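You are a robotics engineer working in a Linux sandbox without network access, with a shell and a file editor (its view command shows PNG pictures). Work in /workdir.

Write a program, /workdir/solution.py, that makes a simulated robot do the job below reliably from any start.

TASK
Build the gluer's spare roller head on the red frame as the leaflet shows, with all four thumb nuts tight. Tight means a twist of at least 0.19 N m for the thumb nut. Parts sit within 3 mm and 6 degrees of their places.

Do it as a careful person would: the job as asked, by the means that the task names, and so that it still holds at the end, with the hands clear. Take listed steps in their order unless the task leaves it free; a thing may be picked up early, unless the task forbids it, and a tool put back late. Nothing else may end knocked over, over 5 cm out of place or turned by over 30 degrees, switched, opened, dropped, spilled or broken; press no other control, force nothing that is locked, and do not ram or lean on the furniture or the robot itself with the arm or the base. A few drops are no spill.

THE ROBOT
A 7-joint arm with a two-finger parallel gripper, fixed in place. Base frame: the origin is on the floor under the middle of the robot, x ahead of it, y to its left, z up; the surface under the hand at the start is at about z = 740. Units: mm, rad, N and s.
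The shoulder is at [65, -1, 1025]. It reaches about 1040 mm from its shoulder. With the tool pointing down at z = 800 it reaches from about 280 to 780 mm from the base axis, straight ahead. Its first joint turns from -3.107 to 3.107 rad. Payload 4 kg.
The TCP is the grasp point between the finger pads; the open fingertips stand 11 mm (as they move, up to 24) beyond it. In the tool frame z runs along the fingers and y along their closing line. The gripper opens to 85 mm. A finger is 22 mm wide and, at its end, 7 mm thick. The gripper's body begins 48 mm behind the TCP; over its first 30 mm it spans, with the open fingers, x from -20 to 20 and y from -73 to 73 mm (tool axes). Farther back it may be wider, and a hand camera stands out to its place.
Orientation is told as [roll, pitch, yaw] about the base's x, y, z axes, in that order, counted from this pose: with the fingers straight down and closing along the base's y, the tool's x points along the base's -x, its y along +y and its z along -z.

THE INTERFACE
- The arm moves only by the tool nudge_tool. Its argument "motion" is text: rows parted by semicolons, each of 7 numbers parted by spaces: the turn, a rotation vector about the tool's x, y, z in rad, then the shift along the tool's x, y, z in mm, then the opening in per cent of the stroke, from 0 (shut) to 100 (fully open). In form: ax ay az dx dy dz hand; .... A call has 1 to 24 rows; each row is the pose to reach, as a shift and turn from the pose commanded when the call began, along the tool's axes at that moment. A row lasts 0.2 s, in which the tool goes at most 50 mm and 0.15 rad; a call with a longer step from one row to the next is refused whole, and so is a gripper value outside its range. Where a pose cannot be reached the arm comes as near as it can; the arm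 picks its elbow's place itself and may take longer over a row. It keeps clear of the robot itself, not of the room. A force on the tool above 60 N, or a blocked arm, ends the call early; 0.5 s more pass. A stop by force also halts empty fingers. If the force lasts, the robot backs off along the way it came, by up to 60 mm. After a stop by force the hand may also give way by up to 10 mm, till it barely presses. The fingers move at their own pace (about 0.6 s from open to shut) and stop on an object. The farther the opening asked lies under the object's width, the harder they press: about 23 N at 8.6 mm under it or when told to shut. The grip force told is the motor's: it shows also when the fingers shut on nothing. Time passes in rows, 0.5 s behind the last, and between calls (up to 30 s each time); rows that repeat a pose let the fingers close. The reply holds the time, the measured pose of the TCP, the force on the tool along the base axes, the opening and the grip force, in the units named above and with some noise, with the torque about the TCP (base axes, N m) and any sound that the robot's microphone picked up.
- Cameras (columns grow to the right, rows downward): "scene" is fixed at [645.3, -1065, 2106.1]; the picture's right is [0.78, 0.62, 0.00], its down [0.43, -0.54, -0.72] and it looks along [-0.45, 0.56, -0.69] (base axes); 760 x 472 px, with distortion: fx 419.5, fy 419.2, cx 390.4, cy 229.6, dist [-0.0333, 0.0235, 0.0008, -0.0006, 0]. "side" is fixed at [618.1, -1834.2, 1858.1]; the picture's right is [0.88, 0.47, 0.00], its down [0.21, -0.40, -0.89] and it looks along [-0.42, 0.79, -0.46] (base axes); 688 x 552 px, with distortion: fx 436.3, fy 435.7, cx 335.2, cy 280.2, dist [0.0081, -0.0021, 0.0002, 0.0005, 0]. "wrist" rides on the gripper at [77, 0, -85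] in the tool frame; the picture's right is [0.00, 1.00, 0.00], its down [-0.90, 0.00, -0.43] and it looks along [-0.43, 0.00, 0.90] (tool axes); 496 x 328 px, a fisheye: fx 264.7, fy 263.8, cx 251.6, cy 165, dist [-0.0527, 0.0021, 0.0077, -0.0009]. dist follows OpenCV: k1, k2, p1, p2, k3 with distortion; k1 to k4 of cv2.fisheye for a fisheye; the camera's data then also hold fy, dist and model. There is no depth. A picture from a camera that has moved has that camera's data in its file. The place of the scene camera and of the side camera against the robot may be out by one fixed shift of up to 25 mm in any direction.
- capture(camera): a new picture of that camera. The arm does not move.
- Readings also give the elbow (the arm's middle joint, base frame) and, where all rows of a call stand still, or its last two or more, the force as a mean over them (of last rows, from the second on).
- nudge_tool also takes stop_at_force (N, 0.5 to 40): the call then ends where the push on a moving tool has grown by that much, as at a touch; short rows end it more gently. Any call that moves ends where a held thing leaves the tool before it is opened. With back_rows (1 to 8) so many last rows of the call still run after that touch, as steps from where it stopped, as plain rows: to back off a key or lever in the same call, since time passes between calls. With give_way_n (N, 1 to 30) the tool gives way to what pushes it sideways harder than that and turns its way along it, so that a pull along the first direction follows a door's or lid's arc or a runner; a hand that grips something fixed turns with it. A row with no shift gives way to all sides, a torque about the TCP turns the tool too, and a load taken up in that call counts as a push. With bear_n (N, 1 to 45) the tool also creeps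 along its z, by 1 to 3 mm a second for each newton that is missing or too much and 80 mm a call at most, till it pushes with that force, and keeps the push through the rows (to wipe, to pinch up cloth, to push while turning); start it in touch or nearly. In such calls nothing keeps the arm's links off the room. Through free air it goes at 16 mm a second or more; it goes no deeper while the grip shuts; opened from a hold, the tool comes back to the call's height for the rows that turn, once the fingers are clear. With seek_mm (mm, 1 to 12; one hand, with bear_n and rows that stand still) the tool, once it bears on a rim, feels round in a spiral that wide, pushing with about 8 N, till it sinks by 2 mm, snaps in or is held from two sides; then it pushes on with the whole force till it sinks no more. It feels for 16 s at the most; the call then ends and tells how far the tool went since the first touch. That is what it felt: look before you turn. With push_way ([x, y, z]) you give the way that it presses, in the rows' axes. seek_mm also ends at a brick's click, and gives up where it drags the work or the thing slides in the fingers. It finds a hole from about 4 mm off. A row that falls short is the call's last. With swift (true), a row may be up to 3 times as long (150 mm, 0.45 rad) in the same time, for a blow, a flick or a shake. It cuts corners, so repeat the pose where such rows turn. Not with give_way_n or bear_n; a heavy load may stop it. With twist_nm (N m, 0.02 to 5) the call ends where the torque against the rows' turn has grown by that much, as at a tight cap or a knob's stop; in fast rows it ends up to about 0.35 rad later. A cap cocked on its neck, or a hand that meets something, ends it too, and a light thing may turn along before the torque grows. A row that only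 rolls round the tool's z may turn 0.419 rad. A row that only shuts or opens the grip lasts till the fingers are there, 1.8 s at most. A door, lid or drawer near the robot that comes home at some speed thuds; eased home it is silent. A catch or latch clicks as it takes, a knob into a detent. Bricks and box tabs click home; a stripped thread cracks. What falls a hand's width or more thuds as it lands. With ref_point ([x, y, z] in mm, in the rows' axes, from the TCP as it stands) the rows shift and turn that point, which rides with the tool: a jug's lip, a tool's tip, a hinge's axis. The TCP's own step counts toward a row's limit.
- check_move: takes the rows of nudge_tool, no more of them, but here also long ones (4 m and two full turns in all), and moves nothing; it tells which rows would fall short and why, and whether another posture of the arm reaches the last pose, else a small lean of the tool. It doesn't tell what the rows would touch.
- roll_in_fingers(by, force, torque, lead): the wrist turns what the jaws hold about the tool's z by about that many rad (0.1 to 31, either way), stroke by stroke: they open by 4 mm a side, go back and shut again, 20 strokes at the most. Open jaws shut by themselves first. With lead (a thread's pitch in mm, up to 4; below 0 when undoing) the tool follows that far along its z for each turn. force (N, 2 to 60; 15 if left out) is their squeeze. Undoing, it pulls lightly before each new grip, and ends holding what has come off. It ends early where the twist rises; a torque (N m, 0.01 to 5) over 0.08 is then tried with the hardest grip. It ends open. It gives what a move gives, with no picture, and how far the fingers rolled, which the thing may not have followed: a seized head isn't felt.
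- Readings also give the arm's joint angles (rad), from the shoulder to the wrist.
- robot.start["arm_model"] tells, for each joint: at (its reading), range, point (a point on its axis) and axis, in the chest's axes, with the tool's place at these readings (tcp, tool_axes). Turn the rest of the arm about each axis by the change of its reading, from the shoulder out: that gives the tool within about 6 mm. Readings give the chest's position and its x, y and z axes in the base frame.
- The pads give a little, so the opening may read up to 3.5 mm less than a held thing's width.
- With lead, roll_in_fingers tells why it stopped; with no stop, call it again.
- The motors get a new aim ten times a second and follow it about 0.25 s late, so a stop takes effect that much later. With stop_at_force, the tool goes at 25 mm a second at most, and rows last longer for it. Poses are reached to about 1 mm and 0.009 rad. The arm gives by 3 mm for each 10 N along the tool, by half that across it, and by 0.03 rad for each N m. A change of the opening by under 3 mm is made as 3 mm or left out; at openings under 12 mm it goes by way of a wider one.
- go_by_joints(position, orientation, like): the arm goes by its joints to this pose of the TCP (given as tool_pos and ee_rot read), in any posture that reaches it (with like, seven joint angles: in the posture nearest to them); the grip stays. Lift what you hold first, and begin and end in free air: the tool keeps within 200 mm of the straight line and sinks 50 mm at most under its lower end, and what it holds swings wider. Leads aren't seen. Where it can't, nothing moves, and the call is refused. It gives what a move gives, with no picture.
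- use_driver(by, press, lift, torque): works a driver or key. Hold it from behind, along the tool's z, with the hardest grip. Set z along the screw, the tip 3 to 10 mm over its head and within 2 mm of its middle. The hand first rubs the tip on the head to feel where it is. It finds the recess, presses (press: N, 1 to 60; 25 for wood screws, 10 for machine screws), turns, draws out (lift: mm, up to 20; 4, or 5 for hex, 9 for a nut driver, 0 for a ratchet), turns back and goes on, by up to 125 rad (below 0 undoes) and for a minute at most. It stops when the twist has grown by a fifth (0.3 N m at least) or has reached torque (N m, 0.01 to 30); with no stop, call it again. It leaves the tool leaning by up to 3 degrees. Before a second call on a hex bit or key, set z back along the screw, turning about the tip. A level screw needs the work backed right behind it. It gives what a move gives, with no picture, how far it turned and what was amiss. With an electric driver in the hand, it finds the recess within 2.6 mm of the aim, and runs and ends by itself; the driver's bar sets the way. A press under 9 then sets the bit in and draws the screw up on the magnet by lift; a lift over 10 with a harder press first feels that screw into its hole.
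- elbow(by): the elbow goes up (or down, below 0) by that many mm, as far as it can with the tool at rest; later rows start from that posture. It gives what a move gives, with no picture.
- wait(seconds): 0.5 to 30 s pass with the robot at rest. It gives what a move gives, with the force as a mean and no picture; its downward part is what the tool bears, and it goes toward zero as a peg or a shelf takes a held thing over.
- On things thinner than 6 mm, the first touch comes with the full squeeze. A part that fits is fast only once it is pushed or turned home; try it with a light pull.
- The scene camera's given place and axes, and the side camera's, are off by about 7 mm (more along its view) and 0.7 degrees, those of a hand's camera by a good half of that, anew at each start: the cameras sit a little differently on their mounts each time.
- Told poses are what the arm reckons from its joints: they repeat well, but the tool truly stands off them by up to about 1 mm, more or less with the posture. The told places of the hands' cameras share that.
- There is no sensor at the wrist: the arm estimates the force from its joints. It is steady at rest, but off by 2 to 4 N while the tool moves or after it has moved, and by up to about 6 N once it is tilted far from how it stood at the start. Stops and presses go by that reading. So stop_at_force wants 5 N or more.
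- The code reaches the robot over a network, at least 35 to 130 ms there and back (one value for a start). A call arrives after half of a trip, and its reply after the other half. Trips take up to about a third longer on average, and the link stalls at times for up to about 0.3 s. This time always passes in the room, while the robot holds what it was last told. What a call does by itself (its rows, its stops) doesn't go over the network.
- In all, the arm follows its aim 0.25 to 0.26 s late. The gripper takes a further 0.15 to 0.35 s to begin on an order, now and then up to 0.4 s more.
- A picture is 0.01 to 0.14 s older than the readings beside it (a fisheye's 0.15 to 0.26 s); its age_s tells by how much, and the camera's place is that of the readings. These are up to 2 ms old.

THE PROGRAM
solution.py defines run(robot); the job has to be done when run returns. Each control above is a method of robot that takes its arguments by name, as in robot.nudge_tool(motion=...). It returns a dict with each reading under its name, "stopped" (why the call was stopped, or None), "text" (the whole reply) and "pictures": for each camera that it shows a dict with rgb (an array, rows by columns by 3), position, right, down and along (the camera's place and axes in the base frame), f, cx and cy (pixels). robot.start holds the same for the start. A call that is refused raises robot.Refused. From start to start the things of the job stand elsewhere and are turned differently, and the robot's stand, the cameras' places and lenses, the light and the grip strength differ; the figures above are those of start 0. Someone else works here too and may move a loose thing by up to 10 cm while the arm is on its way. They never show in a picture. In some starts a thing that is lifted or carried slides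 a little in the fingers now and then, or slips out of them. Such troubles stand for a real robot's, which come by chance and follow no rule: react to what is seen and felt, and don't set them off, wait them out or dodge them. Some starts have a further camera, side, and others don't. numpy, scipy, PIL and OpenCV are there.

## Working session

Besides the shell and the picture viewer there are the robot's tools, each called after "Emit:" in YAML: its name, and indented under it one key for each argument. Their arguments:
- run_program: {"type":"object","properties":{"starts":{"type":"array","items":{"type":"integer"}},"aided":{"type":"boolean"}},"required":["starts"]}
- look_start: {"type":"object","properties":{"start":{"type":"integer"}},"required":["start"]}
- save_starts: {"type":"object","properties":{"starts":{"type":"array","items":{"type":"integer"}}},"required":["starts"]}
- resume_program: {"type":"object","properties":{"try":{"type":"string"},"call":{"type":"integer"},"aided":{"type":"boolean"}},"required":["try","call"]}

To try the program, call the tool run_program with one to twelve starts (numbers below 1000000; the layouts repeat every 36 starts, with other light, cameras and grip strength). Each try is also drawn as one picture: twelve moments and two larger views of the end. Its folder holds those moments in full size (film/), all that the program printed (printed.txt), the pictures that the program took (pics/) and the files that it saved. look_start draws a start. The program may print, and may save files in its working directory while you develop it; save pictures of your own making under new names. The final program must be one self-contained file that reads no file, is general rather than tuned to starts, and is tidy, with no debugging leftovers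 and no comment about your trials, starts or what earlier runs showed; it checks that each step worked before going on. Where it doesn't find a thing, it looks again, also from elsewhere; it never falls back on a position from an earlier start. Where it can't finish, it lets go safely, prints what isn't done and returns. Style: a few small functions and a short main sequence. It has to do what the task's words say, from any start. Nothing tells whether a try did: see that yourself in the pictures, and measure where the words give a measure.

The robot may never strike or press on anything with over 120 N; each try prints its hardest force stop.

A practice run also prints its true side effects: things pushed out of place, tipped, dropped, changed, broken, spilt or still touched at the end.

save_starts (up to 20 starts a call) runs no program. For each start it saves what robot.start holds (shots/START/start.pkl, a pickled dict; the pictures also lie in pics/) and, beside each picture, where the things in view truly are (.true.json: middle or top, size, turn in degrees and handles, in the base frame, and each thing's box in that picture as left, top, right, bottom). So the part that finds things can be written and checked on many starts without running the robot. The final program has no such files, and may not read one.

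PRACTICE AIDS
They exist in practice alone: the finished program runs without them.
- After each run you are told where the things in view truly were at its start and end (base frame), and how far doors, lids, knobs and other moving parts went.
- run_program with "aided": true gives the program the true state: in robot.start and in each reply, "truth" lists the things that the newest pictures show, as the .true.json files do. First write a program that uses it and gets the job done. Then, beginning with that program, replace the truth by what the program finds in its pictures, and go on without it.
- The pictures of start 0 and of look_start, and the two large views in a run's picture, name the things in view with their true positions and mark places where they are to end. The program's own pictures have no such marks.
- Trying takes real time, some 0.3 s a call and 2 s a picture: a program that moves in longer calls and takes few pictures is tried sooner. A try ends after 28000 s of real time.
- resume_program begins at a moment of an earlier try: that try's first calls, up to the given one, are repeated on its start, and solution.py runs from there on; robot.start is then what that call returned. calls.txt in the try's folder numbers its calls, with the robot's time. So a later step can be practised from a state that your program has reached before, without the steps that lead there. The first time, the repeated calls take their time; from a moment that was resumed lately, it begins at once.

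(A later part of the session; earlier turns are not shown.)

```bash
cd /workdir && cat src/3_bench.py; cat dev/harness.py; cat dev/none.py
```

```text
# ---------------------------------------------------------------- the bench

CELL, EXTENT = 3, 1440  # the grid of the overhead maps
PERCH = 32              # how high the rests on the boards can hold a thing


@dataclass(eq=False)
class Part:
    kind: Kind
    pose: np.ndarray
    seat: tuple = None  # set once it is built in

    @property
    def middle(self):
        return apply(self.pose, self.kind.shape.middle)


def standing(T):
    """The nearest pose that stands on the bench."""
    return pose((*T[:2, 3], TABLE), Z * turn_of(T)[2])


def blobs(mask, least):
    """The outlines of the patches in a map that are larger than `least` square mm."""
    outlines = cv2.findContours(mask.astype(np.uint8), cv2.RETR_EXTERNAL, cv2.CHAIN_APPROX_SIMPLE)[0]
    return [outline for outline in outlines if cv2.contourArea(outline) * CELL ** 2 > least]


def opened(mask, radius):
    return cv2.morphologyEx(mask.astype(np.uint8), cv2.MORPH_OPEN, disc(round(radius / CELL)))


def hull(points):
    return cv2.convexHull(np.float32(points))


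def filled(like, outlines):
    mask = np.zeros(like.shape, np.uint8)
    for outline in outlines:
        cv2.fillConvexPoly(mask, np.int32(np.round(outline)), 1)
    return mask


class Bench:
    """What is known of the bench: the frame, the parts and the height of what they lie on."""

    def __init__(self, centre):
        self.corner = np.round(centre[:2]) - EXTENT // 2
        steps = np.arange(EXTENT // CELL) * CELL + CELL // 2
        xs, ys = np.meshgrid(self.corner[0] + steps, self.corner[1] + steps)
        self.cells = np.dstack([xs, ys, 0 * xs])
        self.frame, self.parts = None, []
        self.home = None                     # where the frame stood, if it had to be slid nearer
        self.mistaken, self.failed = [], []  # parts that proved not to be there, grasps that came to nothing
        self.area = np.ones(self.cells.shape[:2], np.uint8)  # where parts can lie
        self.ground = self.area * TABLE
        self.bare, self.boards = self.area < 0, []

    def things(self, but=None, near=None):
        """Shapes and poses of the frame and the parts (near a place)."""
        return [(FRAME.shape, self.frame)] * (self.frame is not None) + [
            (part.kind.shape, part.pose) for part in self.parts
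            if part is not but and (near is None or norm(part.middle - near) < 60 + part.kind.shape.size.max() / 2)]

    def loose(self):
        return [(part.kind.shape, part.pose) for part in self.parts if part.seat is None]

    def shift_frame(self, frame):
        """Takes a new pose for the frame, and with it for the parts that are built in."""
        for part in self.parts:
            if part.seat is not None:
                part.pose = frame @ inv(self.frame) @ part.pose
        self.frame = frame

    def follow_frame(self, views):
        """Finds the frame anew, if need be some way from its last pose; tells whether the views show it."""
        last, others, span = standing(self.frame), self.things()[1:], np.arange(-12, 13) * 2
        best = best_of(FRAME, [fit(FRAME.shape, last, views, STANDING, others)], views, others)
        for far in (0, 100):
            if best.edges < 0.45:
                places, turns = lattice(*[np.arange(-far, far + 1, 50)] * 2, (0,)), np.arange(-10, 11) * 0.03
                poses = [pose(place) @ last @ pose(turn=Z * turn) for place, turn in product(places, turns)]
                fits = [fit(FRAME.shape, T, views, STANDING, others, (8, 6, 4, 3, 2, 1.5, 1.5))
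                        for T in search(FRAME, views, poses, lattice(span, span, (0,)), others)]
                best = best_of(FRAME, [best.pose, *fits], views, others)
        if DEBUG: DEBUG('frame', self, best, views)
        if best.edges > 0.35:
            self.shift_frame(best.pose)
        return best.edges > 0.35

    def overhead(self, views, colours, height, things):
        """For each cell at this height, the share of the views that show these colours there."""
        hits, seen = 0, 0.02
        for view in views:
            uv = view.project(self.cells + Z * height)
            weight = sample(view.clear_of(things), uv) * (200 / norm(self.cells + Z * height - view.eye, axis=2)) ** 2
            behind = view.eye + (self.cells + Z * height - view.eye) * (view.eye[2] - TABLE) / (view.eye[2] - height)
            weight *= sample(self.area, (behind[..., :2] - self.corner) / CELL)
            hits, seen = hits + weight * sample(view.mask(colours), uv), seen + weight
        return np.float32(hits / seen)

    def chart(self, views):
        """Maps the mat, the boards and tall things like the leaflet."""
        self.area[:] = 1
        mat = self.overhead(views, ('mat',), TABLE, self.things())
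        wood = self.overhead(views, ('wood',), BOARD, self.things())
        top = filled(mat, [cv2.convexHull(np.vstack(blobs(opened(mat > 0.5, 6), 5000)))])
        outlines = [cv2.boxPoints(cv2.minAreaRect(b)) for b in blobs(opened(wood > 0.5, 9) * top, 30000)]
        boards = filled(mat, outlines)
        self.boards = [np.c_[(outline + 0.5) * CELL + self.corner, np.full(4, BOARD)] for outline in outlines]
        strange = (cv2.blur(mat + wood, (5, 5)) < 0.3) * top * (1 - boards) * (1 - self.footprint(self.things(), 30))
        tall = filled(mat, [cv2.convexHull(b) for b in blobs(opened(strange, 45), 0)])
        tall |= cv2.dilate(tall, disc(24 // CELL)) * strange
        self.area = cv2.erode(top * (1 - tall), disc(2)) * (norm(self.cells[..., :2] - SHOULDER[:2], axis=2) < 990)
        heights = np.minimum(270, 2.5 * CELL * cv2.distanceTransform(tall, cv2.DIST_L2, 3))
        self.ground = np.where(boards, BOARD, TABLE) + heights
        self.bare = np.where(boards, wood, mat) * self.area > 0.6

    def chart_rests(self):
        """Adds the rests that the rollers lie on, since they stay behind."""
        for part in self.parts:
            if part.kind in (RIBBED, CHROME):
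                T = pose((*part.middle[:2], BOARD), Z * np.arctan2(part.pose[1, 0], part.pose[0, 0]))
                rests = self.footprint([(REST, T @ pose(X * end)) for end in (85, -85)], 0)
                self.ground = np.maximum(self.ground, rests * (BOARD + REST.size[2]))

    def footprint(self, things, margin):
        outlines = [hull((apply(T, shape.edges)[:, :2] - self.corner) / CELL) for shape, T in things]
        return cv2.dilate(filled(self.area, outlines), disc(margin // CELL))

    def hints(self, kind, views, levels):
        """The places on these levels with the most of a kind's colour that nothing known explains."""
        size, frame = np.sort(kind.shape.size), self.footprint(self.things()[:1], 15)
        alike = [(part.kind.shape, part.pose) for part in self.parts if {*part.kind.colours} & {*kind.colours}]
        known = alike if len(levels) > 1 else self.things()
        blur, shares = 0.28 * np.sqrt(size[1] * size[2]) / CELL, []
        for level in levels:
            share = self.overhead(views, kind.colours, level + 0.6 * kind.shape.size[2], known)
            share = cv2.GaussianBlur(share, (0, 0), blur) - cv2.GaussianBlur(share, (0, 0), 2 * blur)
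            shares.append(share * (self.area if level < BOARD + PERCH else frame))
        shares = np.array(shares)
        peaks = np.argwhere((shares == maximum_filter(shares, (5, 7, 7))) & (shares > 0.04))
        peaks = peaks[np.argsort(-shares[tuple(peaks.T)])[:self.missing(kind) + 5 + len(levels) // 2]]
        return [self.cells[row, column] + Z * (levels[level] + kind.shape.size[2] / 2) for level, row, column in peaks]

    def missing(self, kind):
        return len(kind.seats) - sum(part.kind is kind for part in self.parts)

    def nearest(self, views, place):
        """The four nearest views in which the frame and the fingers leave a place in sight."""
        views = [view for view in views if view.sees(place[None], self.things()[:1])[0]]
        return sorted(views, key=lambda view: norm(view.eye - place))[:4]

    def forget(self, views):
        """Drops the loose parts whose places the views show to be empty."""
        for part in [part for part in self.parts if part.seat is None]:
            near, others = self.nearest(views, part.middle), self.things(part, part.middle)
            if len(near) > 1:
                seen = judge(part.kind, fit(part.kind.shape, part.pose, near, others=others), near, others)
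                if seen.length > 100 and seen.edges < 0.25:
                    self.parts.remove(part)

    def discover(self, views, levels=(BOARD,)):
        """Adds the missing parts that the views show: first the plain cases, then tipped and doubtful ones."""
        kinds = sorted(LEAFLET, key=lambda kind: -kind.shape.size.max())
        for tipped, kind in product((False, True), kinds):
            sightings = []
            for place in self.hints(kind, views, levels) if views and self.missing(kind) else ():
                near, others = self.nearest(views, place), self.things(near=place)
                if len(near) > 1:
                    sightings += [self.likeliest(kind, candidates(kind, place, near, others, way), near, others)
                                  for way in {False, tipped}]
            sightings.sort(key=lambda sighting: -sighting.merit)
            if DEBUG: DEBUG('discover', kind, tipped, sightings)
            for sighting in sightings:
                part = Part(kind, sighting.pose)
                doubt = sum(old.kind is kind and norm(old.middle - part.middle) < 15 for old in self.mistaken)
                least = (0.38 if tipped else 0.55) + 0.1 * doubt
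                if self.missing(kind) and sighting.merit > least and self.has_room_for(part):
                    self.parts.append(part)

    def likeliest(self, kind, poses, views, others):
        """The pose that the views bear out best, unless it lies sunk into the bench or floats over it."""
        floor = cv2.erode(np.float32(self.ground).clip(0, BOARD), disc(3))

        def worth(sighting):
            edges = apply(sighting.pose, kind.shape.edges)
            sunk = (lookup(floor, (edges[:, :2] - self.corner) / CELL) - edges[:, 2]).max()
            afloat = 0 if (abs(apply(inv(self.frame), edges.mean(0))[:2]) < (125, 90)).all() else -sunk - PERCH
            doubt = np.clip(max(sunk - 2, afloat), 0, 10) + (sighting.pose[2, 2] < -0.5)
            return sighting.worth - 0.025 * doubt * sighting.length
        return max((judge(kind, T, views, others) for T in poses), key=worth)

    def pinpoint(self, part, views):
        """Finds a part's pose anew from near views, and tells its merit."""
        kind, others = part.kind, self.things(part, part.middle)
        for _ in range(3):
            before = part.pose
            poses = [fit(kind.shape, before, views, others=others), *neighbours(kind, before, views, others)]
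            poses += [T for way in (False, True) for T in candidates(kind, part.middle, views, others, way, 10)]
            best = self.likeliest(kind, poses, views, others)
            part.pose = best.pose
            if best.edges < judge(kind, poses[0], views, others).edges + 0.02:
                break
        part.pose = level_if_likely(kind, best, views, others).pose
        return best.merit

    def has_room_for(self, part):
        skin = apply(part.pose, part.kind.shape.skin[::11])
        return all(shape.contains(apply(inv(T), skin), 1).mean() < 0.12 for shape, T in self.things(part, part.middle))
DEBUG = None


# ======== development harness
import resource as _rs, pickle as _pk, time as _tm
_LOG = dict(pics=[], notes=[])
_photo = Arm.photograph
def _photograph(self):
    v = _photo(self)
    p = {k: v.lens[k] for k in v.lens if k not in ('rgb',)}
    p['png'] = cv2.imencode('.png', v.lens['rgb'])[1]; p['width'] = self.width; p['time'] = self.reply['time']
    p['tool'] = self.tool.copy(); v.index = len(_LOG['pics']); _LOG['pics'].append(p); _LOG['mount'] = self.mount; _LOG['gains'] = self.gains
    return v
Arm.photograph = _photograph
def note(*a):
    _LOG['notes'].append((len(_LOG['pics']),) + a)
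def say(*a):
    with open('log.txt', 'a') as f: print('p%d' % len(_LOG['pics']), *a, file=f)
def _d(A, B, k=None):
    D = inv(A) @ B; m = k.shape.middle if k else np.zeros(3)
    return np.round(np.r_[apply(D, m) - m, np.degrees(turn_of(D))], 1)
def _desc(h):
    g = h.grasp.tool
    return f"w{h.grasp.pinch.width:.0f} o{h.opening:.0f} lean{np.degrees(angle(h.tool[:3,2],-Z)):.0f} c{h.cost:.1f}"
def DEBUG(tag, *a):
    if tag == 'discover': return
    if tag == 'reckon': return note(tag, a)
    if tag == 'inspect':
        p, m, V = a; note(tag, p.kind.name, p.pose.copy(), [v.index for v in V])
        return say('==', p.kind.name, np.round(p.middle), 'tilt %.0f merit %.2f' % (np.degrees(angle(p.pose[:3, 2], Z)), m), 't', _LOG['pics'][-1]['time'])
    if tag == 'plan':
        p, s, e, final = a
        return say(tag, _desc(s), '>', _desc(e), 'at', np.round(e.pose[:3, 3]), 'tip', np.round(apply(s.grasp.tool, (0, 0, fingertip(s.grasp.pinch.width)))), final)
    if tag == 'ready':
        p, v = a; return note(tag, p.kind.name, p.pose.copy(), [v.index])
    if tag == 'hand':
        p, v, held, st, sl = a; note(tag, p.kind.name, p.pose.copy(), [v.index]); note('held', v.index, held.copy())
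        c = apply(held, p.kind.shape.middle)
        def d(s):
            D = inv(v.tool) @ s.pose @ inv(held); return str(np.round(np.r_[apply(D, c) - c, np.degrees(turn_of(D))], 1)) + ' e%.2f' % s.edges
        return say(tag, d(st), *(['SLID', d(sl)] if p.pose is sl.pose else []))
    if tag == 'frame':
        b, s, V = a; note(tag, 'frame', s.pose.copy(), [v.index for v in V])
        return say(tag, _d(b.frame, s.pose)[[0, 1, 2, 5]], 'e%.2f l%.0f' % (s.edges, s.length))
    if tag == 'found':
        p, s, V = a; note('check', p.kind.name, p.pose.copy(), [v.index for v in V]); _LOG['seen'] = s; return
    if tag == 'check':
        b, p, shift, tilt = a; s = _LOG.pop('seen', None)
        if norm(shift) > 30: return
        return say(tag, 'shift %.1f tilt %.1f' % (norm(shift), np.degrees(tilt)), np.round(shift @ b.frame[:3, :3], 1), 'e%.2f l%.0f' % ((s.edges, s.length) if s else (1, 0)))
    if tag == 'built':
        note('state', state(a[0])); return save()
    if tag in ('state', 'again'):
        note('state', state(a[0])); note('maps', a[0].corner, np.uint8(a[0].ground - 740), a[0].bare, a[0].area, a[0].boards, [v.index for v in a[1]] if len(a) > 1 else None)
        return say(tag, 'missing', [k.name for k in LEAFLET if a[0].missing(k)], _rs.getrusage(0).ru_maxrss // 1024, 'MB', round(_tm.process_time()), 'cpu')
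    if tag == 'TROUBLE': print('p%d' % len(_LOG['pics']), a[0][:60])
    say(tag, *[np.round(x, 2) if isinstance(x, (float, np.ndarray)) else ' / '.join(l for l in x.split('\n') if not l.startswith(('time', 'ee_rot', 'joint', 'elbow', 'chest'))) if isinstance(x, str) else x for x in a])
def save():
    _pk.dump(_LOG, open('log.pkl', 'wb'))
def state(bench):
    return bench.frame.copy(), [(p.kind.name, p.pose.copy(), p.seat) for p in bench.parts]
np.set_printoptions(suppress=True, linewidth=200)
_run = run
def run(robot):
    try: _run(robot)
    finally: save(); say('end', _rs.getrusage(0).ru_maxrss // 1024, 'MB', round(_tm.process_time()), 'cpu')
```

```bash
cd /workdir && cat dev/t50.py; echo ------; cat dev/t51.py; echo ------; cat dev/replay.py; for r in runs/039_start2[1-3]; do ls $r/pics/*.png | wc -l; done; nproc
```

```text
from replay import *
A,B=surveyed('039_start30'); build_upto(B,KEEPER)
p=[q for q in B.parts if q.kind is KEEPER and q.middle[2]<752][0]
p.pose=put_at(p.pose,p.pose[:3,3]+np.array([288,388,750])-p.middle)
V=[A.view(i) for i in (96,97,98)]
print(B.pinpoint(p,V),p.middle,p.pose[:3,:3])
s,e,final=plan(B,p,KEEPER.seats[0]); print(desc(s),'\n',desc(e),final)
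print('recorded',A.view(99).tool[:3,3],'planned',(pose(Z*25)@e.tool)[:3,3])
G=Grip(A,B,p,s); A.i=99; A.width=41; A.opening=0
h0=G.held.copy(); v=G.look(); D=inv(h0)@G.held; print('shift',(G.held-h0)[:3,3],np.degrees(turn_of(D)))
tool=e.pose@inv(G.held); print(strain(tool),posture(tool),np.degrees(angle(tool[:3,2],-Z)),-Relief(B,-1,p).gap(apply(tool,sweep(41,41))))
cv2.imwrite('../pics/b.png',np.hstack([draw(v,[(KEEPER.shape,v.tool@h)],4,70) for h in (h0,G.held)]))
------
from replay import *
A,B=surveyed('039_start20'); build_upto(B,COMB)
p=[q for q in B.parts if q.kind is COMB][0]; print(B.pinpoint(p,[A.view(i) for i in (72,73,74)]),p.middle,p.pose[:3,:3],B.frame[:3,3])
for shift in (0,-30):
    B.shift_frame(pose((shift*.8,shift*.6,0))@B.frame)
    t=time.time(); w=plan(B,p,COMB.seats[0]); print(time.time()-t)
    if w: s,e,final=w; print(desc(s),'\n',desc(e),final, np.degrees(turn_of(inv(p.pose)@s.pose)))
A,B=surveyed('039_start24'); build_upto(B,BUFFER)
p=[q for q in B.parts if q.kind is BUFFER and q.middle[2]<752][0]; print(B.pinpoint(p,[A.view(i) for i in range(127,133)]),p.middle,p.pose[:3,:3])
for k in range(3):
    t=time.time(); w=plan(B,p,BUFFER.seats[0]); print(time.time()-t)
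    if w: s,e,final=w; print(desc(s),'\n',desc(e),final); p.pose=e.pose
    if not w or final: break
------
from lib import *
import json
np.set_printoptions(suppress=True, linewidth=200, precision=2)
class Tape(Arm):
    def __init__(s,run):
        s.F=sorted(glob.glob(f'/workdir/runs/{run}/pics/*_wrist.png'),key=lambda f:int(f.split('/')[-1].split('_')[0]))
        s.i=0; s.width=85; s.opening=85; s.mount=np.eye(4); s.gains=None
        s.tool=s.aim=View(s.pic(-1),85,np.ones(3),s.mount).tool
    def pic(s,i):
        p=json.load(open(s.F[i+1][:-3]+'json')); p['rgb']=cv2.imread(s.F[i+1])[:,:,::-1].copy(); return p
    def view(s,i,w=85):
        v=View(s.pic(i),w,s.gains,s.mount); v.index=i; return v
    def travel(s,*a,**k): pass
    def unwind(s,*a,**k): pass
    def photograph(s):
        if s.gains is None: s.gains=white_balance(s.pic(s.i))
        v=s.view(s.i,s.width); s.i+=1; s.tool=s.aim=v.tool; return v
def surveyed(run):
    f=f'/tmp/{run}.pkl'; A=Tape(run)
    if not os.path.exists(f):
        B=survey(A); pickle.dump((A.mount,A.gains,A.i,{k:v for k,v in vars(B).items() if k!='parts'},[(p.kind.name,p.pose) for p in B.parts]),open(f,'wb'))
    A.mount,A.gains,A.i,d,P=pickle.load(open(f,'rb')); B=Bench(np.zeros(3)); vars(B).update(d); B.parts=[Part(KINDS[n],T) for n,T in P]
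    return A,B
def build_upto(B,kind,first=False):
    for k in LEAFLET:
        for seat in k.seats[:(int(first) if k is kind else 9)]:
            ours=sorted([p for p in B.parts if p.kind is k and p.seat is None],key=lambda one: norm(one.middle-apply(B.frame,seat)))
            p=ours[0] if ours else Part(k,None)
            if not ours: B.parts.append(p)
            p.pose,p.seat=B.frame@pose(seat),seat
        if k is kind: return
def desc(h): return f"w{h.grasp.pinch.width:.0f} o{h.opening:.0f} lean{np.degrees(angle(h.tool[:3,2],-Z)):.0f} c{h.cost:.2f} at {h.pose[:3,3].round()} posture {np.array(posture(h.tool))}"
if __name__=='__main__':
    A,B=surveyed(sys.argv[1]); print(sys.argv[1],A.i,[k.name for k in LEAFLET if B.missing(k)])
    for p in B.parts: print('  ',p.kind.name,p.middle.round(),round(np.degrees(angle(p.pose[:3,2],Z))))
157
165
207
2
```

```bash
cd /workdir/dev && (timeout 500 python t50.py > /tmp/t50.out 2>&1 &) ; timeout 500 python t51.py; cat /tmp/t50.out
```

```text
0.7196271658692045 [807.58 341.7  754.15] [[ 0.72  0.67  0.19]
 [-0.7   0.69  0.2 ]
 [ 0.   -0.28  0.96]] [578.06 394.26 740.  ]
2.3355801105499268
2.3048553466796875
w4 o74 lean40 c3.17 at [816. 336. 741.] posture [713.62   0.63   1.84] 
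 w4 o18 lean40 c0.78 at [403. 323. 740.] posture [500.97   0.64  -0.57] False [14.76 -3.27 24.86]
0.6249365740796389 [ 58.68 563.69 749.54] [[ 0.   -0.7   0.71]
 [ 0.    0.71  0.7 ]
 [-1.    0.    0.  ]]
3.5993239879608154
w20 o34 lean30 c0.40 at [ 65. 570. 750.] posture [459.51   0.21   1.07] 
 w20 o34 lean60 c1.23 at [183. 547. 749.] posture [647.75   0.65  -2.43] False
0.12318277359008789
w20 o34 lean0 c0.00 at [183. 547. 749.] posture [564.06   0.75  -0.04] 
 w20 o28 lean0 c0.04 at [341. 391. 864.] posture [512.77   0.82   1.35] True
0.6496184618396055 [287.57 390.32 750.81] [[ 0.   -0.5  -0.87]
 [ 0.   -0.87  0.5 ]
 [-1.   -0.    0.  ]]
w41 o55 lean45 c0.70 at [296. 385. 751.] posture [509.3    0.63  -2.62] 
 w41 o55 lean45 c0.91 at [290. 384. 740.] posture [504.39   0.63   0.51] False
recorded [275.47 392.49 790.75] planned [274.99 392.67 790.33]
shift [-3.94  0.05  6.63] [-0.11  7.11 -0.1 ]
0.8408198773899213 (np.float64(524.1724469855212), np.float64(0.6470228732976518), np.float64(0.45618868627529374)) 52.1087464753134 8.418942890453536
```

```bash
cd /workdir && cat src/1_model.py
```

```text
"""Builds the gluer's spare roller head on the red frame, in the order of the leaflet.

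Models of the parts are fitted to the hand camera's pictures. Lengths are in mm, angles in rad,
and a pose is a 4 x 4 matrix in the base frame.
"""
from dataclasses import dataclass
from functools import lru_cache
from itertools import product

import cv2
import numpy as np
from numpy.linalg import inv, norm
from scipy.ndimage import maximum_filter
from scipy.spatial.transform import Rotation

X, Y, Z = np.eye(3)
TABLE, BOARD = 740.0, 749.0
STUD_TOP = 166.0  # above the frame's foot
THREAD = 6.5      # how far above its seat a nut's thread takes
SHOULDER = np.array([60.0, 0.0, 1025.0])


class Trouble(Exception):
    """A step did not work out."""


# ---------------------------------------------------------------- geometry

def pose(place=(0, 0, 0), turn=(0, 0, 0)):
    result = np.eye(4)
    result[:3, :3] = cv2.Rodrigues(np.array(turn, float))[0]
    result[:3, 3] = place
    return result


def put_at(T, place):
    return pose(place - T[:3, 3]) @ T


def apply(T, points):
    return np.asarray(points, float) @ T[:3, :3].T + T[:3, 3]


def turn_of(T):
    return Rotation.from_matrix(T[:3, :3]).as_rotvec()


def levelled(T, middle):
    """The pose, turned about a point of its own so that its steepest axis stands plumb."""
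    axis, pivot = T[:3, abs(T[2, :3]).argmax()], pose(apply(T, middle))
    return pivot @ pose(turn=np.cross(axis * np.sign(axis[2]), Z)) @ inv(pivot) @ T


def angle(a, b):
    return np.arctan2(norm(np.cross(a, b)), np.dot(a, b))


def wrap(a):
    return (a + np.pi) % (2 * np.pi) - np.pi


def around(count):
    return np.arange(count) * 2 * np.pi / count


def spaced(low, high, step):
    """The middles of equal pieces, about a step long, from low to high."""
    count = max(1, round((high - low) / step))
    return low + (np.arange(count) + 0.5) * (high - low) / count


def lattice(*axes):
    return np.stack(np.meshgrid(*axes, indexing='ij'), -1).reshape(-1, len(axes)).astype(float)


def mirrored(box, *axes):
    boxes = [tuple(box)]
    for axis in axes:
        boxes += [tuple(-v if i // 2 == axis else v for i, v in enumerate(b)) for b in boxes]
    return boxes


def on_rod(rod, height, heading, scale=1.0):
    axis, u, v, radius = rod[:4]
    rows = np.broadcast_arrays(height, u + scale * radius * np.cos(heading), v + scale * radius * np.sin(heading))
    return np.array([rows[(i - axis) % 3].ravel() for i in range(3)]).T


class Shape:
    """Boxes (x0, x1, y0, y1, z0, z1), and rods and holes (axis, u, v, radius, from, to)."""

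    def __init__(self, boxes=(), rods=(), holes=(), step=1.5, grain=1.4):
        corners = np.array(boxes, float).reshape(-1, 3, 2)
        self.low, self.high, self.rods, self.step = corners.min(2), corners.max(2), rods, step
        edges = [*self.box_edges(), *self.rims([*rods, *holes])]
        self.edges, self.tangents = (np.vstack(part) for part in zip(*edges))
        self.skin = np.vstack(list(self.faces(grain)))
        self.pieces = [lattice(*box) for box in corners]
        self.pieces += [on_rod(rod, np.array(rod[4:])[:, None], around(16)) for rod in rods]
        self.middle = (self.skin.min(0) + self.skin.max(0)) / 2
        self.size = np.ptp(self.skin, axis=0)

    def box_edges(self):
        for (low, high), axis in product(zip(self.low, self.high), range(3)):
            points = lattice(*[spaced(low[i], high[i], self.step) if i == axis else (low[i], high[i])
                               for i in range(3)])
            along, u, v = np.roll(np.eye(3), -axis, 0)
            filled = sum(self.contains(points + 0.1 * (i * u + j * v)) for i, j in product((1, -1), repeat=2))
            points = points[filled % 2 == 1]
            yield points, np.tile(along, (len(points), 1))

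    def rims(self, rods):
        for rod in rods:
            heading = around(max(12, round(2 * np.pi * rod[3] / self.step)))
            for height in rod[4:]:
                yield on_rod(rod, height, heading), on_rod((rod[0], 0, 0, 1), 0, heading + np.pi / 2)

    def faces(self, grain):
        def span(low, high):
            return np.linspace(low, high, int((high - low) / grain) + 2)
        for (low, high), axis in product(zip(self.low, self.high), range(3)):
            yield lattice(*[(low[i], high[i]) if i == axis else span(low[i], high[i]) for i in range(3)])
        for rod in self.rods:
            heading = around(int(2 * np.pi * rod[3] / grain) + 4)
            yield on_rod(rod, span(*rod[4:])[:, None], heading)
            for height in rod[4:]:
                yield on_rod(rod, height, heading, span(0, rod[3])[:, None] / rod[3])

    def bottom(self, T):
        return apply(T, self.edges)[:, 2].min()

    def contains(self, points, margin=0.0):
        inside = ((points[:, None] > self.low - margin) & (points[:, None] < self.high + margin)).all(2).any(1)
        for axis, u, v, radius, low, high in self.rods:
            h, a, b = np.roll(points, -axis, 1).T
            inside |= (np.hypot(a - u, b - v) < radius + margin) & (h > low - margin) & (h < high + margin)
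        return inside

    def hides(self, eye, points, shrink=0.15):
        """For each point: does the shape lie between it and the eye?"""
        starts = np.float32(points.T)
        rays = np.float32(eye)[:, None] - starts + np.float32(1e-4)
        a, b = ((np.float32(side.T)[:, :, None] - starts[:, None]) / rays[:, None]
                for side in (self.low + shrink, self.high - shrink))
        hidden = (np.minimum(a, b).max(0, initial=0) < np.maximum(a, b).min(0, initial=1)).any(0)
        for axis, u, v, radius, low, high in self.rods:
            order = [axis, (axis + 1) % 3, (axis + 2) % 3]
            (h, p, q), (dh, dp, dq) = starts[order] - [[0], [u], [v]], rays[order]
            square = dp * dp + dq * dq
            nearest = -(p * dp + q * dq) / square
            half = np.sqrt(np.maximum(nearest ** 2 - (p * p + q * q - (radius - shrink) ** 2) / square, 0))
            a, b = (low + shrink - h) / dh, (high - shrink - h) / dh
            hidden |= (np.maximum(np.maximum(nearest - half, 0), np.minimum(a, b))
                       < np.minimum(np.minimum(nearest + half, 1), np.maximum(a, b)))
        return hidden

    def outline(self, eye, most):
        """Points and tangents of the edges that an eye sees, and the length that each stands for."""
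        points, tangents = [self.edges], [self.tangents]
        for rod in self.rods:
            u, v = eye[(rod[0] + 1) % 3] - rod[1], eye[(rod[0] + 2) % 3] - rod[2]
            grazing = np.arctan2(v, u) + np.array([[1], [-1]]) * np.arccos(min(1, rod[3] / np.hypot(u, v)))
            points.append(on_rod(rod, spaced(*rod[4:], self.step), grazing))
            tangents.append(0 * points[-1] + (X, Y, Z)[rod[0]])
        points, tangents = np.vstack(points), np.vstack(tangents)
        share = min(1, most / len(points))
        chosen = np.flatnonzero(np.arange(len(points)) * 0.618034 % 1 < share)
        chosen = chosen[~self.hides(eye, points[chosen])]
        return points[chosen], tangents[chosen], self.step / share


# ---------------------------------------------------------------- the gripper and the parts

def fingertip(width):
    """How far the fingertips stand beyond the TCP."""
    return np.sqrt(57.5 ** 2 - (width / 2 - 5.5) ** 2) - 33


@lru_cache
def gripper(width):
    tip, half = fingertip(width), width / 2
    finger = [(-11, 11, half, half + 7.2, tip - 38, tip), (-13.5, 13.5, half + 5, half + 15, tip - 38, tip - 5.5),
              (-20, 20, max(half - 5, 9), half + 25, -66, tip - 38),
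              (-14, 14, half + 9, 63 + width / 7, -100, tip - 48)]
    body = [(-12.5, 12.5, -45, 45, -100, -48), (66, 95, -13, 13, -125, -84), (30, 95, -20, 20, -125, -103),
            (0, 82, -48, 48, -168, -145)]
    return Shape([box for link in finger for box in mirrored(link, 1)] + body,
                 [(2, 0, 0, 39, -146, -98), (2, 0, 0, 47, -230, -146)], step=50, grain=3)


@lru_cache
def fingers(width):
    """What of the gripper can stand in the camera's way."""
    tip, half = fingertip(width), width / 2
    return Shape(mirrored((-12, 12, half - 0.5, half + 8.5, tip - 38, tip + 1), 1)
                 + mirrored((-10, 10, half, half + 16, tip - 38, tip - 5), 1)
                 + mirrored((-21, 21, half - 1, half + 38, -100, tip - 37), 1)
                 + [(-21, 21, -45, 45, -100, -47)], step=50, grain=5)


def bearing_block(height, notch):
    return Shape([(-10.4, 10.4, -14.5, 14.5, 0, notch)] + mirrored((6.6, 10.4, 14.5, 20.5, 0, height), 0, 1)
                 + mirrored((-10.4, 10.4, 6.4, 14.5, notch, height - 2), 1)
                 + mirrored((-10.4, 10.4, 7.9, 14.5, height - 2, height), 1))


def roller(radius):
    ends = [(6, 55, 100), (6, -100, -55), (8.5, 71, 74), (8.5, -74, -71)]
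    return Shape(rods=[(0, 0, 0, *rod) for rod in [(radius, -55, 55), *ends]], step=2)


def uprights(radius, low, high, xs, ys):
    return [(2, x, y, radius, low, high) for x, y in product(xs, ys)]


# Hue (degrees), saturation and brightness ranges, in pictures balanced on the boards' wood.
COLOURS = dict(
    red=(-12, 12, 0.42, 1, 0.15, 9), mat=(68, 150, 0.11, 0.33, 0.15, 9), wood=(28, 41, 0.33, 0.61, 0.4, 9),
    brass=(32, 70, 0.63, 1, 0.2, 9), glare=(0, 90, 0, 1, 4, 9), green=(100, 140, 0.36, 1, 0.15, 9),
    teal=(145, 185, 0.3, 1, 0.15, 9), blue=(185, 235, 0.25, 1, 0.3, 9), black=(-60, 65, 0, 0.3, 0, 0.46),
    grey=(-60, 68, 0, 0.3, 0.36, 9), pale=(-60, 300, 0, 0.09, 0.2, 9), olive=(36, 50, 0.25, 0.63, 0.2, 0.72))


@dataclass(eq=False)
class Pinch:
    """A way to hold a part."""
    axis: int            # the part's axis along which the fingers close
    width: float
    middle: tuple        # the point between the pads
    depths: tuple        # how far the fingertips may reach past it, the best first
    cost: float = 0.0
    sense: int = 1       # -1: the fingers spread inside the part


@dataclass(eq=False)
class Kind:
    name: str
    shape: Shape
    colours: tuple
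    seats: tuple = ()          # where such parts belong, in the frame's axes
    entry: float = 0.0         # the height in the frame at which its guides take it
    pinches: tuple = ()
    slide: float = 0.0         # how far it may be left to slide down its guides
    round_about: int = None    # the axis about which any turn leaves it the same
    same_turned: tuple = (2,)  # the axes about which half a turn leaves it the same

    @property
    def large(self):
        return self.shape.size.max() > 60


def towers(z, ys=(0,)):
    return tuple((x, y, z) for x, y in product((85.2, -85.2), ys))


def block_pinches(height, depths):
    return Pinch(0, 20.8, (0, 0, height), depths), Pinch(1, 41, (0, 0, height), (7, 3, -2), 0.5)


FRAME = Kind('frame', Shape(
    [(-115, 115, -80, 80, 0, 12.5)]
    + mirrored((79.3, 91, 15.1, 35, 12.5, 139.5), 0, 1) + mirrored((79.3, 91, 17.6, 35, 139.5, 142.5), 0, 1)
    + mirrored((79.3, 91, -15.1, 15.1, 12.5, 40), 0)
    + mirrored((-50, 50, 41.6, 72, 65, 71), 1) + mirrored((39.5, 49.5, 52, 70, 12.5, 65), 0, 1)
    + mirrored((67, 70, -14.5, 14.5, 12.5, 20.4), 0) + mirrored((37, 53, 30.1, 33.1, 12.5, 20.4), 0, 1),
    uprights(3, 142.5, 166, (85.2, -85.2), (26, -26))
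    + uprights(2.5, 71, 80.4, (32, -32), (-63.2,)) + uprights(2.5, 71, 80.4, (20, -20), (63.2,)),
    step=2), ('red',), same_turned=())
TROUGH = Kind('glue trough', Shape(
    [(-65.6, 65.6, -28.6, 28.6, 0.8, 2.3)] + mirrored((-65.6, 65.6, 26.6, 28.6, 2.3, 27), 1)
    + mirrored((63.6, 65.6, -26.6, 26.6, 2.3, 27), 0),
    step=2), ('grey', 'pale'), ((0, 0, 13.7),), 21,
    (Pinch(1, 24, (0, 0, 15), (3,), sense=-1), Pinch(1, 58, (0, 0, 22), (8, 4)),
     *(Pinch(1, 2, (0, y, 20), (10, 5), 0.3) for y in (28, -28)),
     *(Pinch(0, 2, (x, 0, 15), (8, 3), 0.6) for x in (65, -65))))
SHORT = Kind('short bearing block', bearing_block(22, 7), ('brass', 'glare'), towers(40), 142.5,
             block_pinches(14, (5, 2, -1)), slide=28)
RIBBED = Kind('ribbed glue roller', roller(23.4), ('olive',), ((0, 0, 53),), 71,
              (Pinch(1, 46.8, (0, 0, 0), (7,)),), slide=20, round_about=0)
COMB = Kind('stripper comb', Shape(
    [(-55, 55, -5, 25, 0, 3), (-55, 55, 21, 25, 3, 15)]
    + [(x - 3.75, x + 3.75, -25, -5, 0, 3) for x in range(-45, 46, 15)],
    holes=uprights(3.4, 0, 3, (20, -20), (12,)), step=2), ('teal',), ((0, 51.2, 71),), 80.4,
    tuple(Pinch(1, 4, (x, 23, 10), (5, 2, -1), abs(x) / 60) for x in (0, 36, -36)), slide=3, same_turned=())
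PLATE = Kind('feed plate', Shape(
    [(-55, 55, -25, 25, 0, 2.8)] + mirrored((51.3, 55, -21.7, 21.7, 2.8, 14.2), 0),
    holes=uprights(3.5, 0, 2.8, (32, -32), (-12,)), step=2), ('brass', 'glare'), ((0, -51.2, 71),), 80.4,
    (*(Pinch(0, 4, (x, y, 10), (5, 2, -1), abs(y) / 30) for x in (53, -53) for y in (0, -7)),
     *(Pinch(1, 44, (x, 0, 9), (4, 1), 0.8) for x in (51, -51))), slide=3, same_turned=())
TALL = Kind('tall bearing block', bearing_block(48, 32), ('grey', 'pale'), towers(62), 142.5,
            block_pinches(30, (7, 2, -4)))
CHROME = Kind('chrome roller', roller(18), ('grey', 'pale'), ((0, 0, 100),), 119,
              (Pinch(1, 36, (0, 0, 0), (8,)),), slide=2, round_about=0)
KEEPER = Kind('keeper block', Shape(
    [(-10.4, 10.4, -14.5, 14.5, 0, 14)] + mirrored((6.6, 10.4, 14.5, 20.5, 0, 14), 0, 1),
    [(2, 0, 0, 3.4, 14, 20)]), ('black', 'pale'), towers(110), 142.5, block_pinches(8, (5, 2, -1)))
BUFFER = Kind('green buffer', Shape(rods=[(2, 0, 0, 10, 0, 18)], holes=[(2, 0, 0, 3.8, 0, 18)]), ('green',),
              towers(124), 130, (Pinch(0, 20, (0, 0, 9), (5, 2, -2)),), round_about=2, same_turned=(0,))
BAR = Kind('bridge bar', Shape([(-9, 9, -37, 37, 0, 10)], holes=uprights(3.7, 0, 10, (0,), (26, -26))), ('blue',),
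           towers(142.5), 166, (Pinch(0, 18, (0, 0, 5), (4, 1)), Pinch(1, 74, (0, 0, 5), (3, 0), 1)),
           same_turned=(0, 1, 2))
NUT = Kind('thumb nut', Shape(rods=[(2, 0, 0, 12.1, 5, 15), (2, 0, 0, 6, 0, 5)], holes=[(2, 0, 0, 2.6, 0, 15)]),
           ('brass', 'glare'), towers(152.5, (26, -26)), 166, (Pinch(0, 24.2, (0, 0, 10), (5, 2, -1)),),
           round_about=2, same_turned=())
REST = Shape([(-5, 5, -13, 13, 0, 28)])
LEAFLET = (TROUGH, SHORT, RIBBED, COMB, PLATE, TALL, CHROME, KEEPER, BUFFER, BAR, NUT)
```

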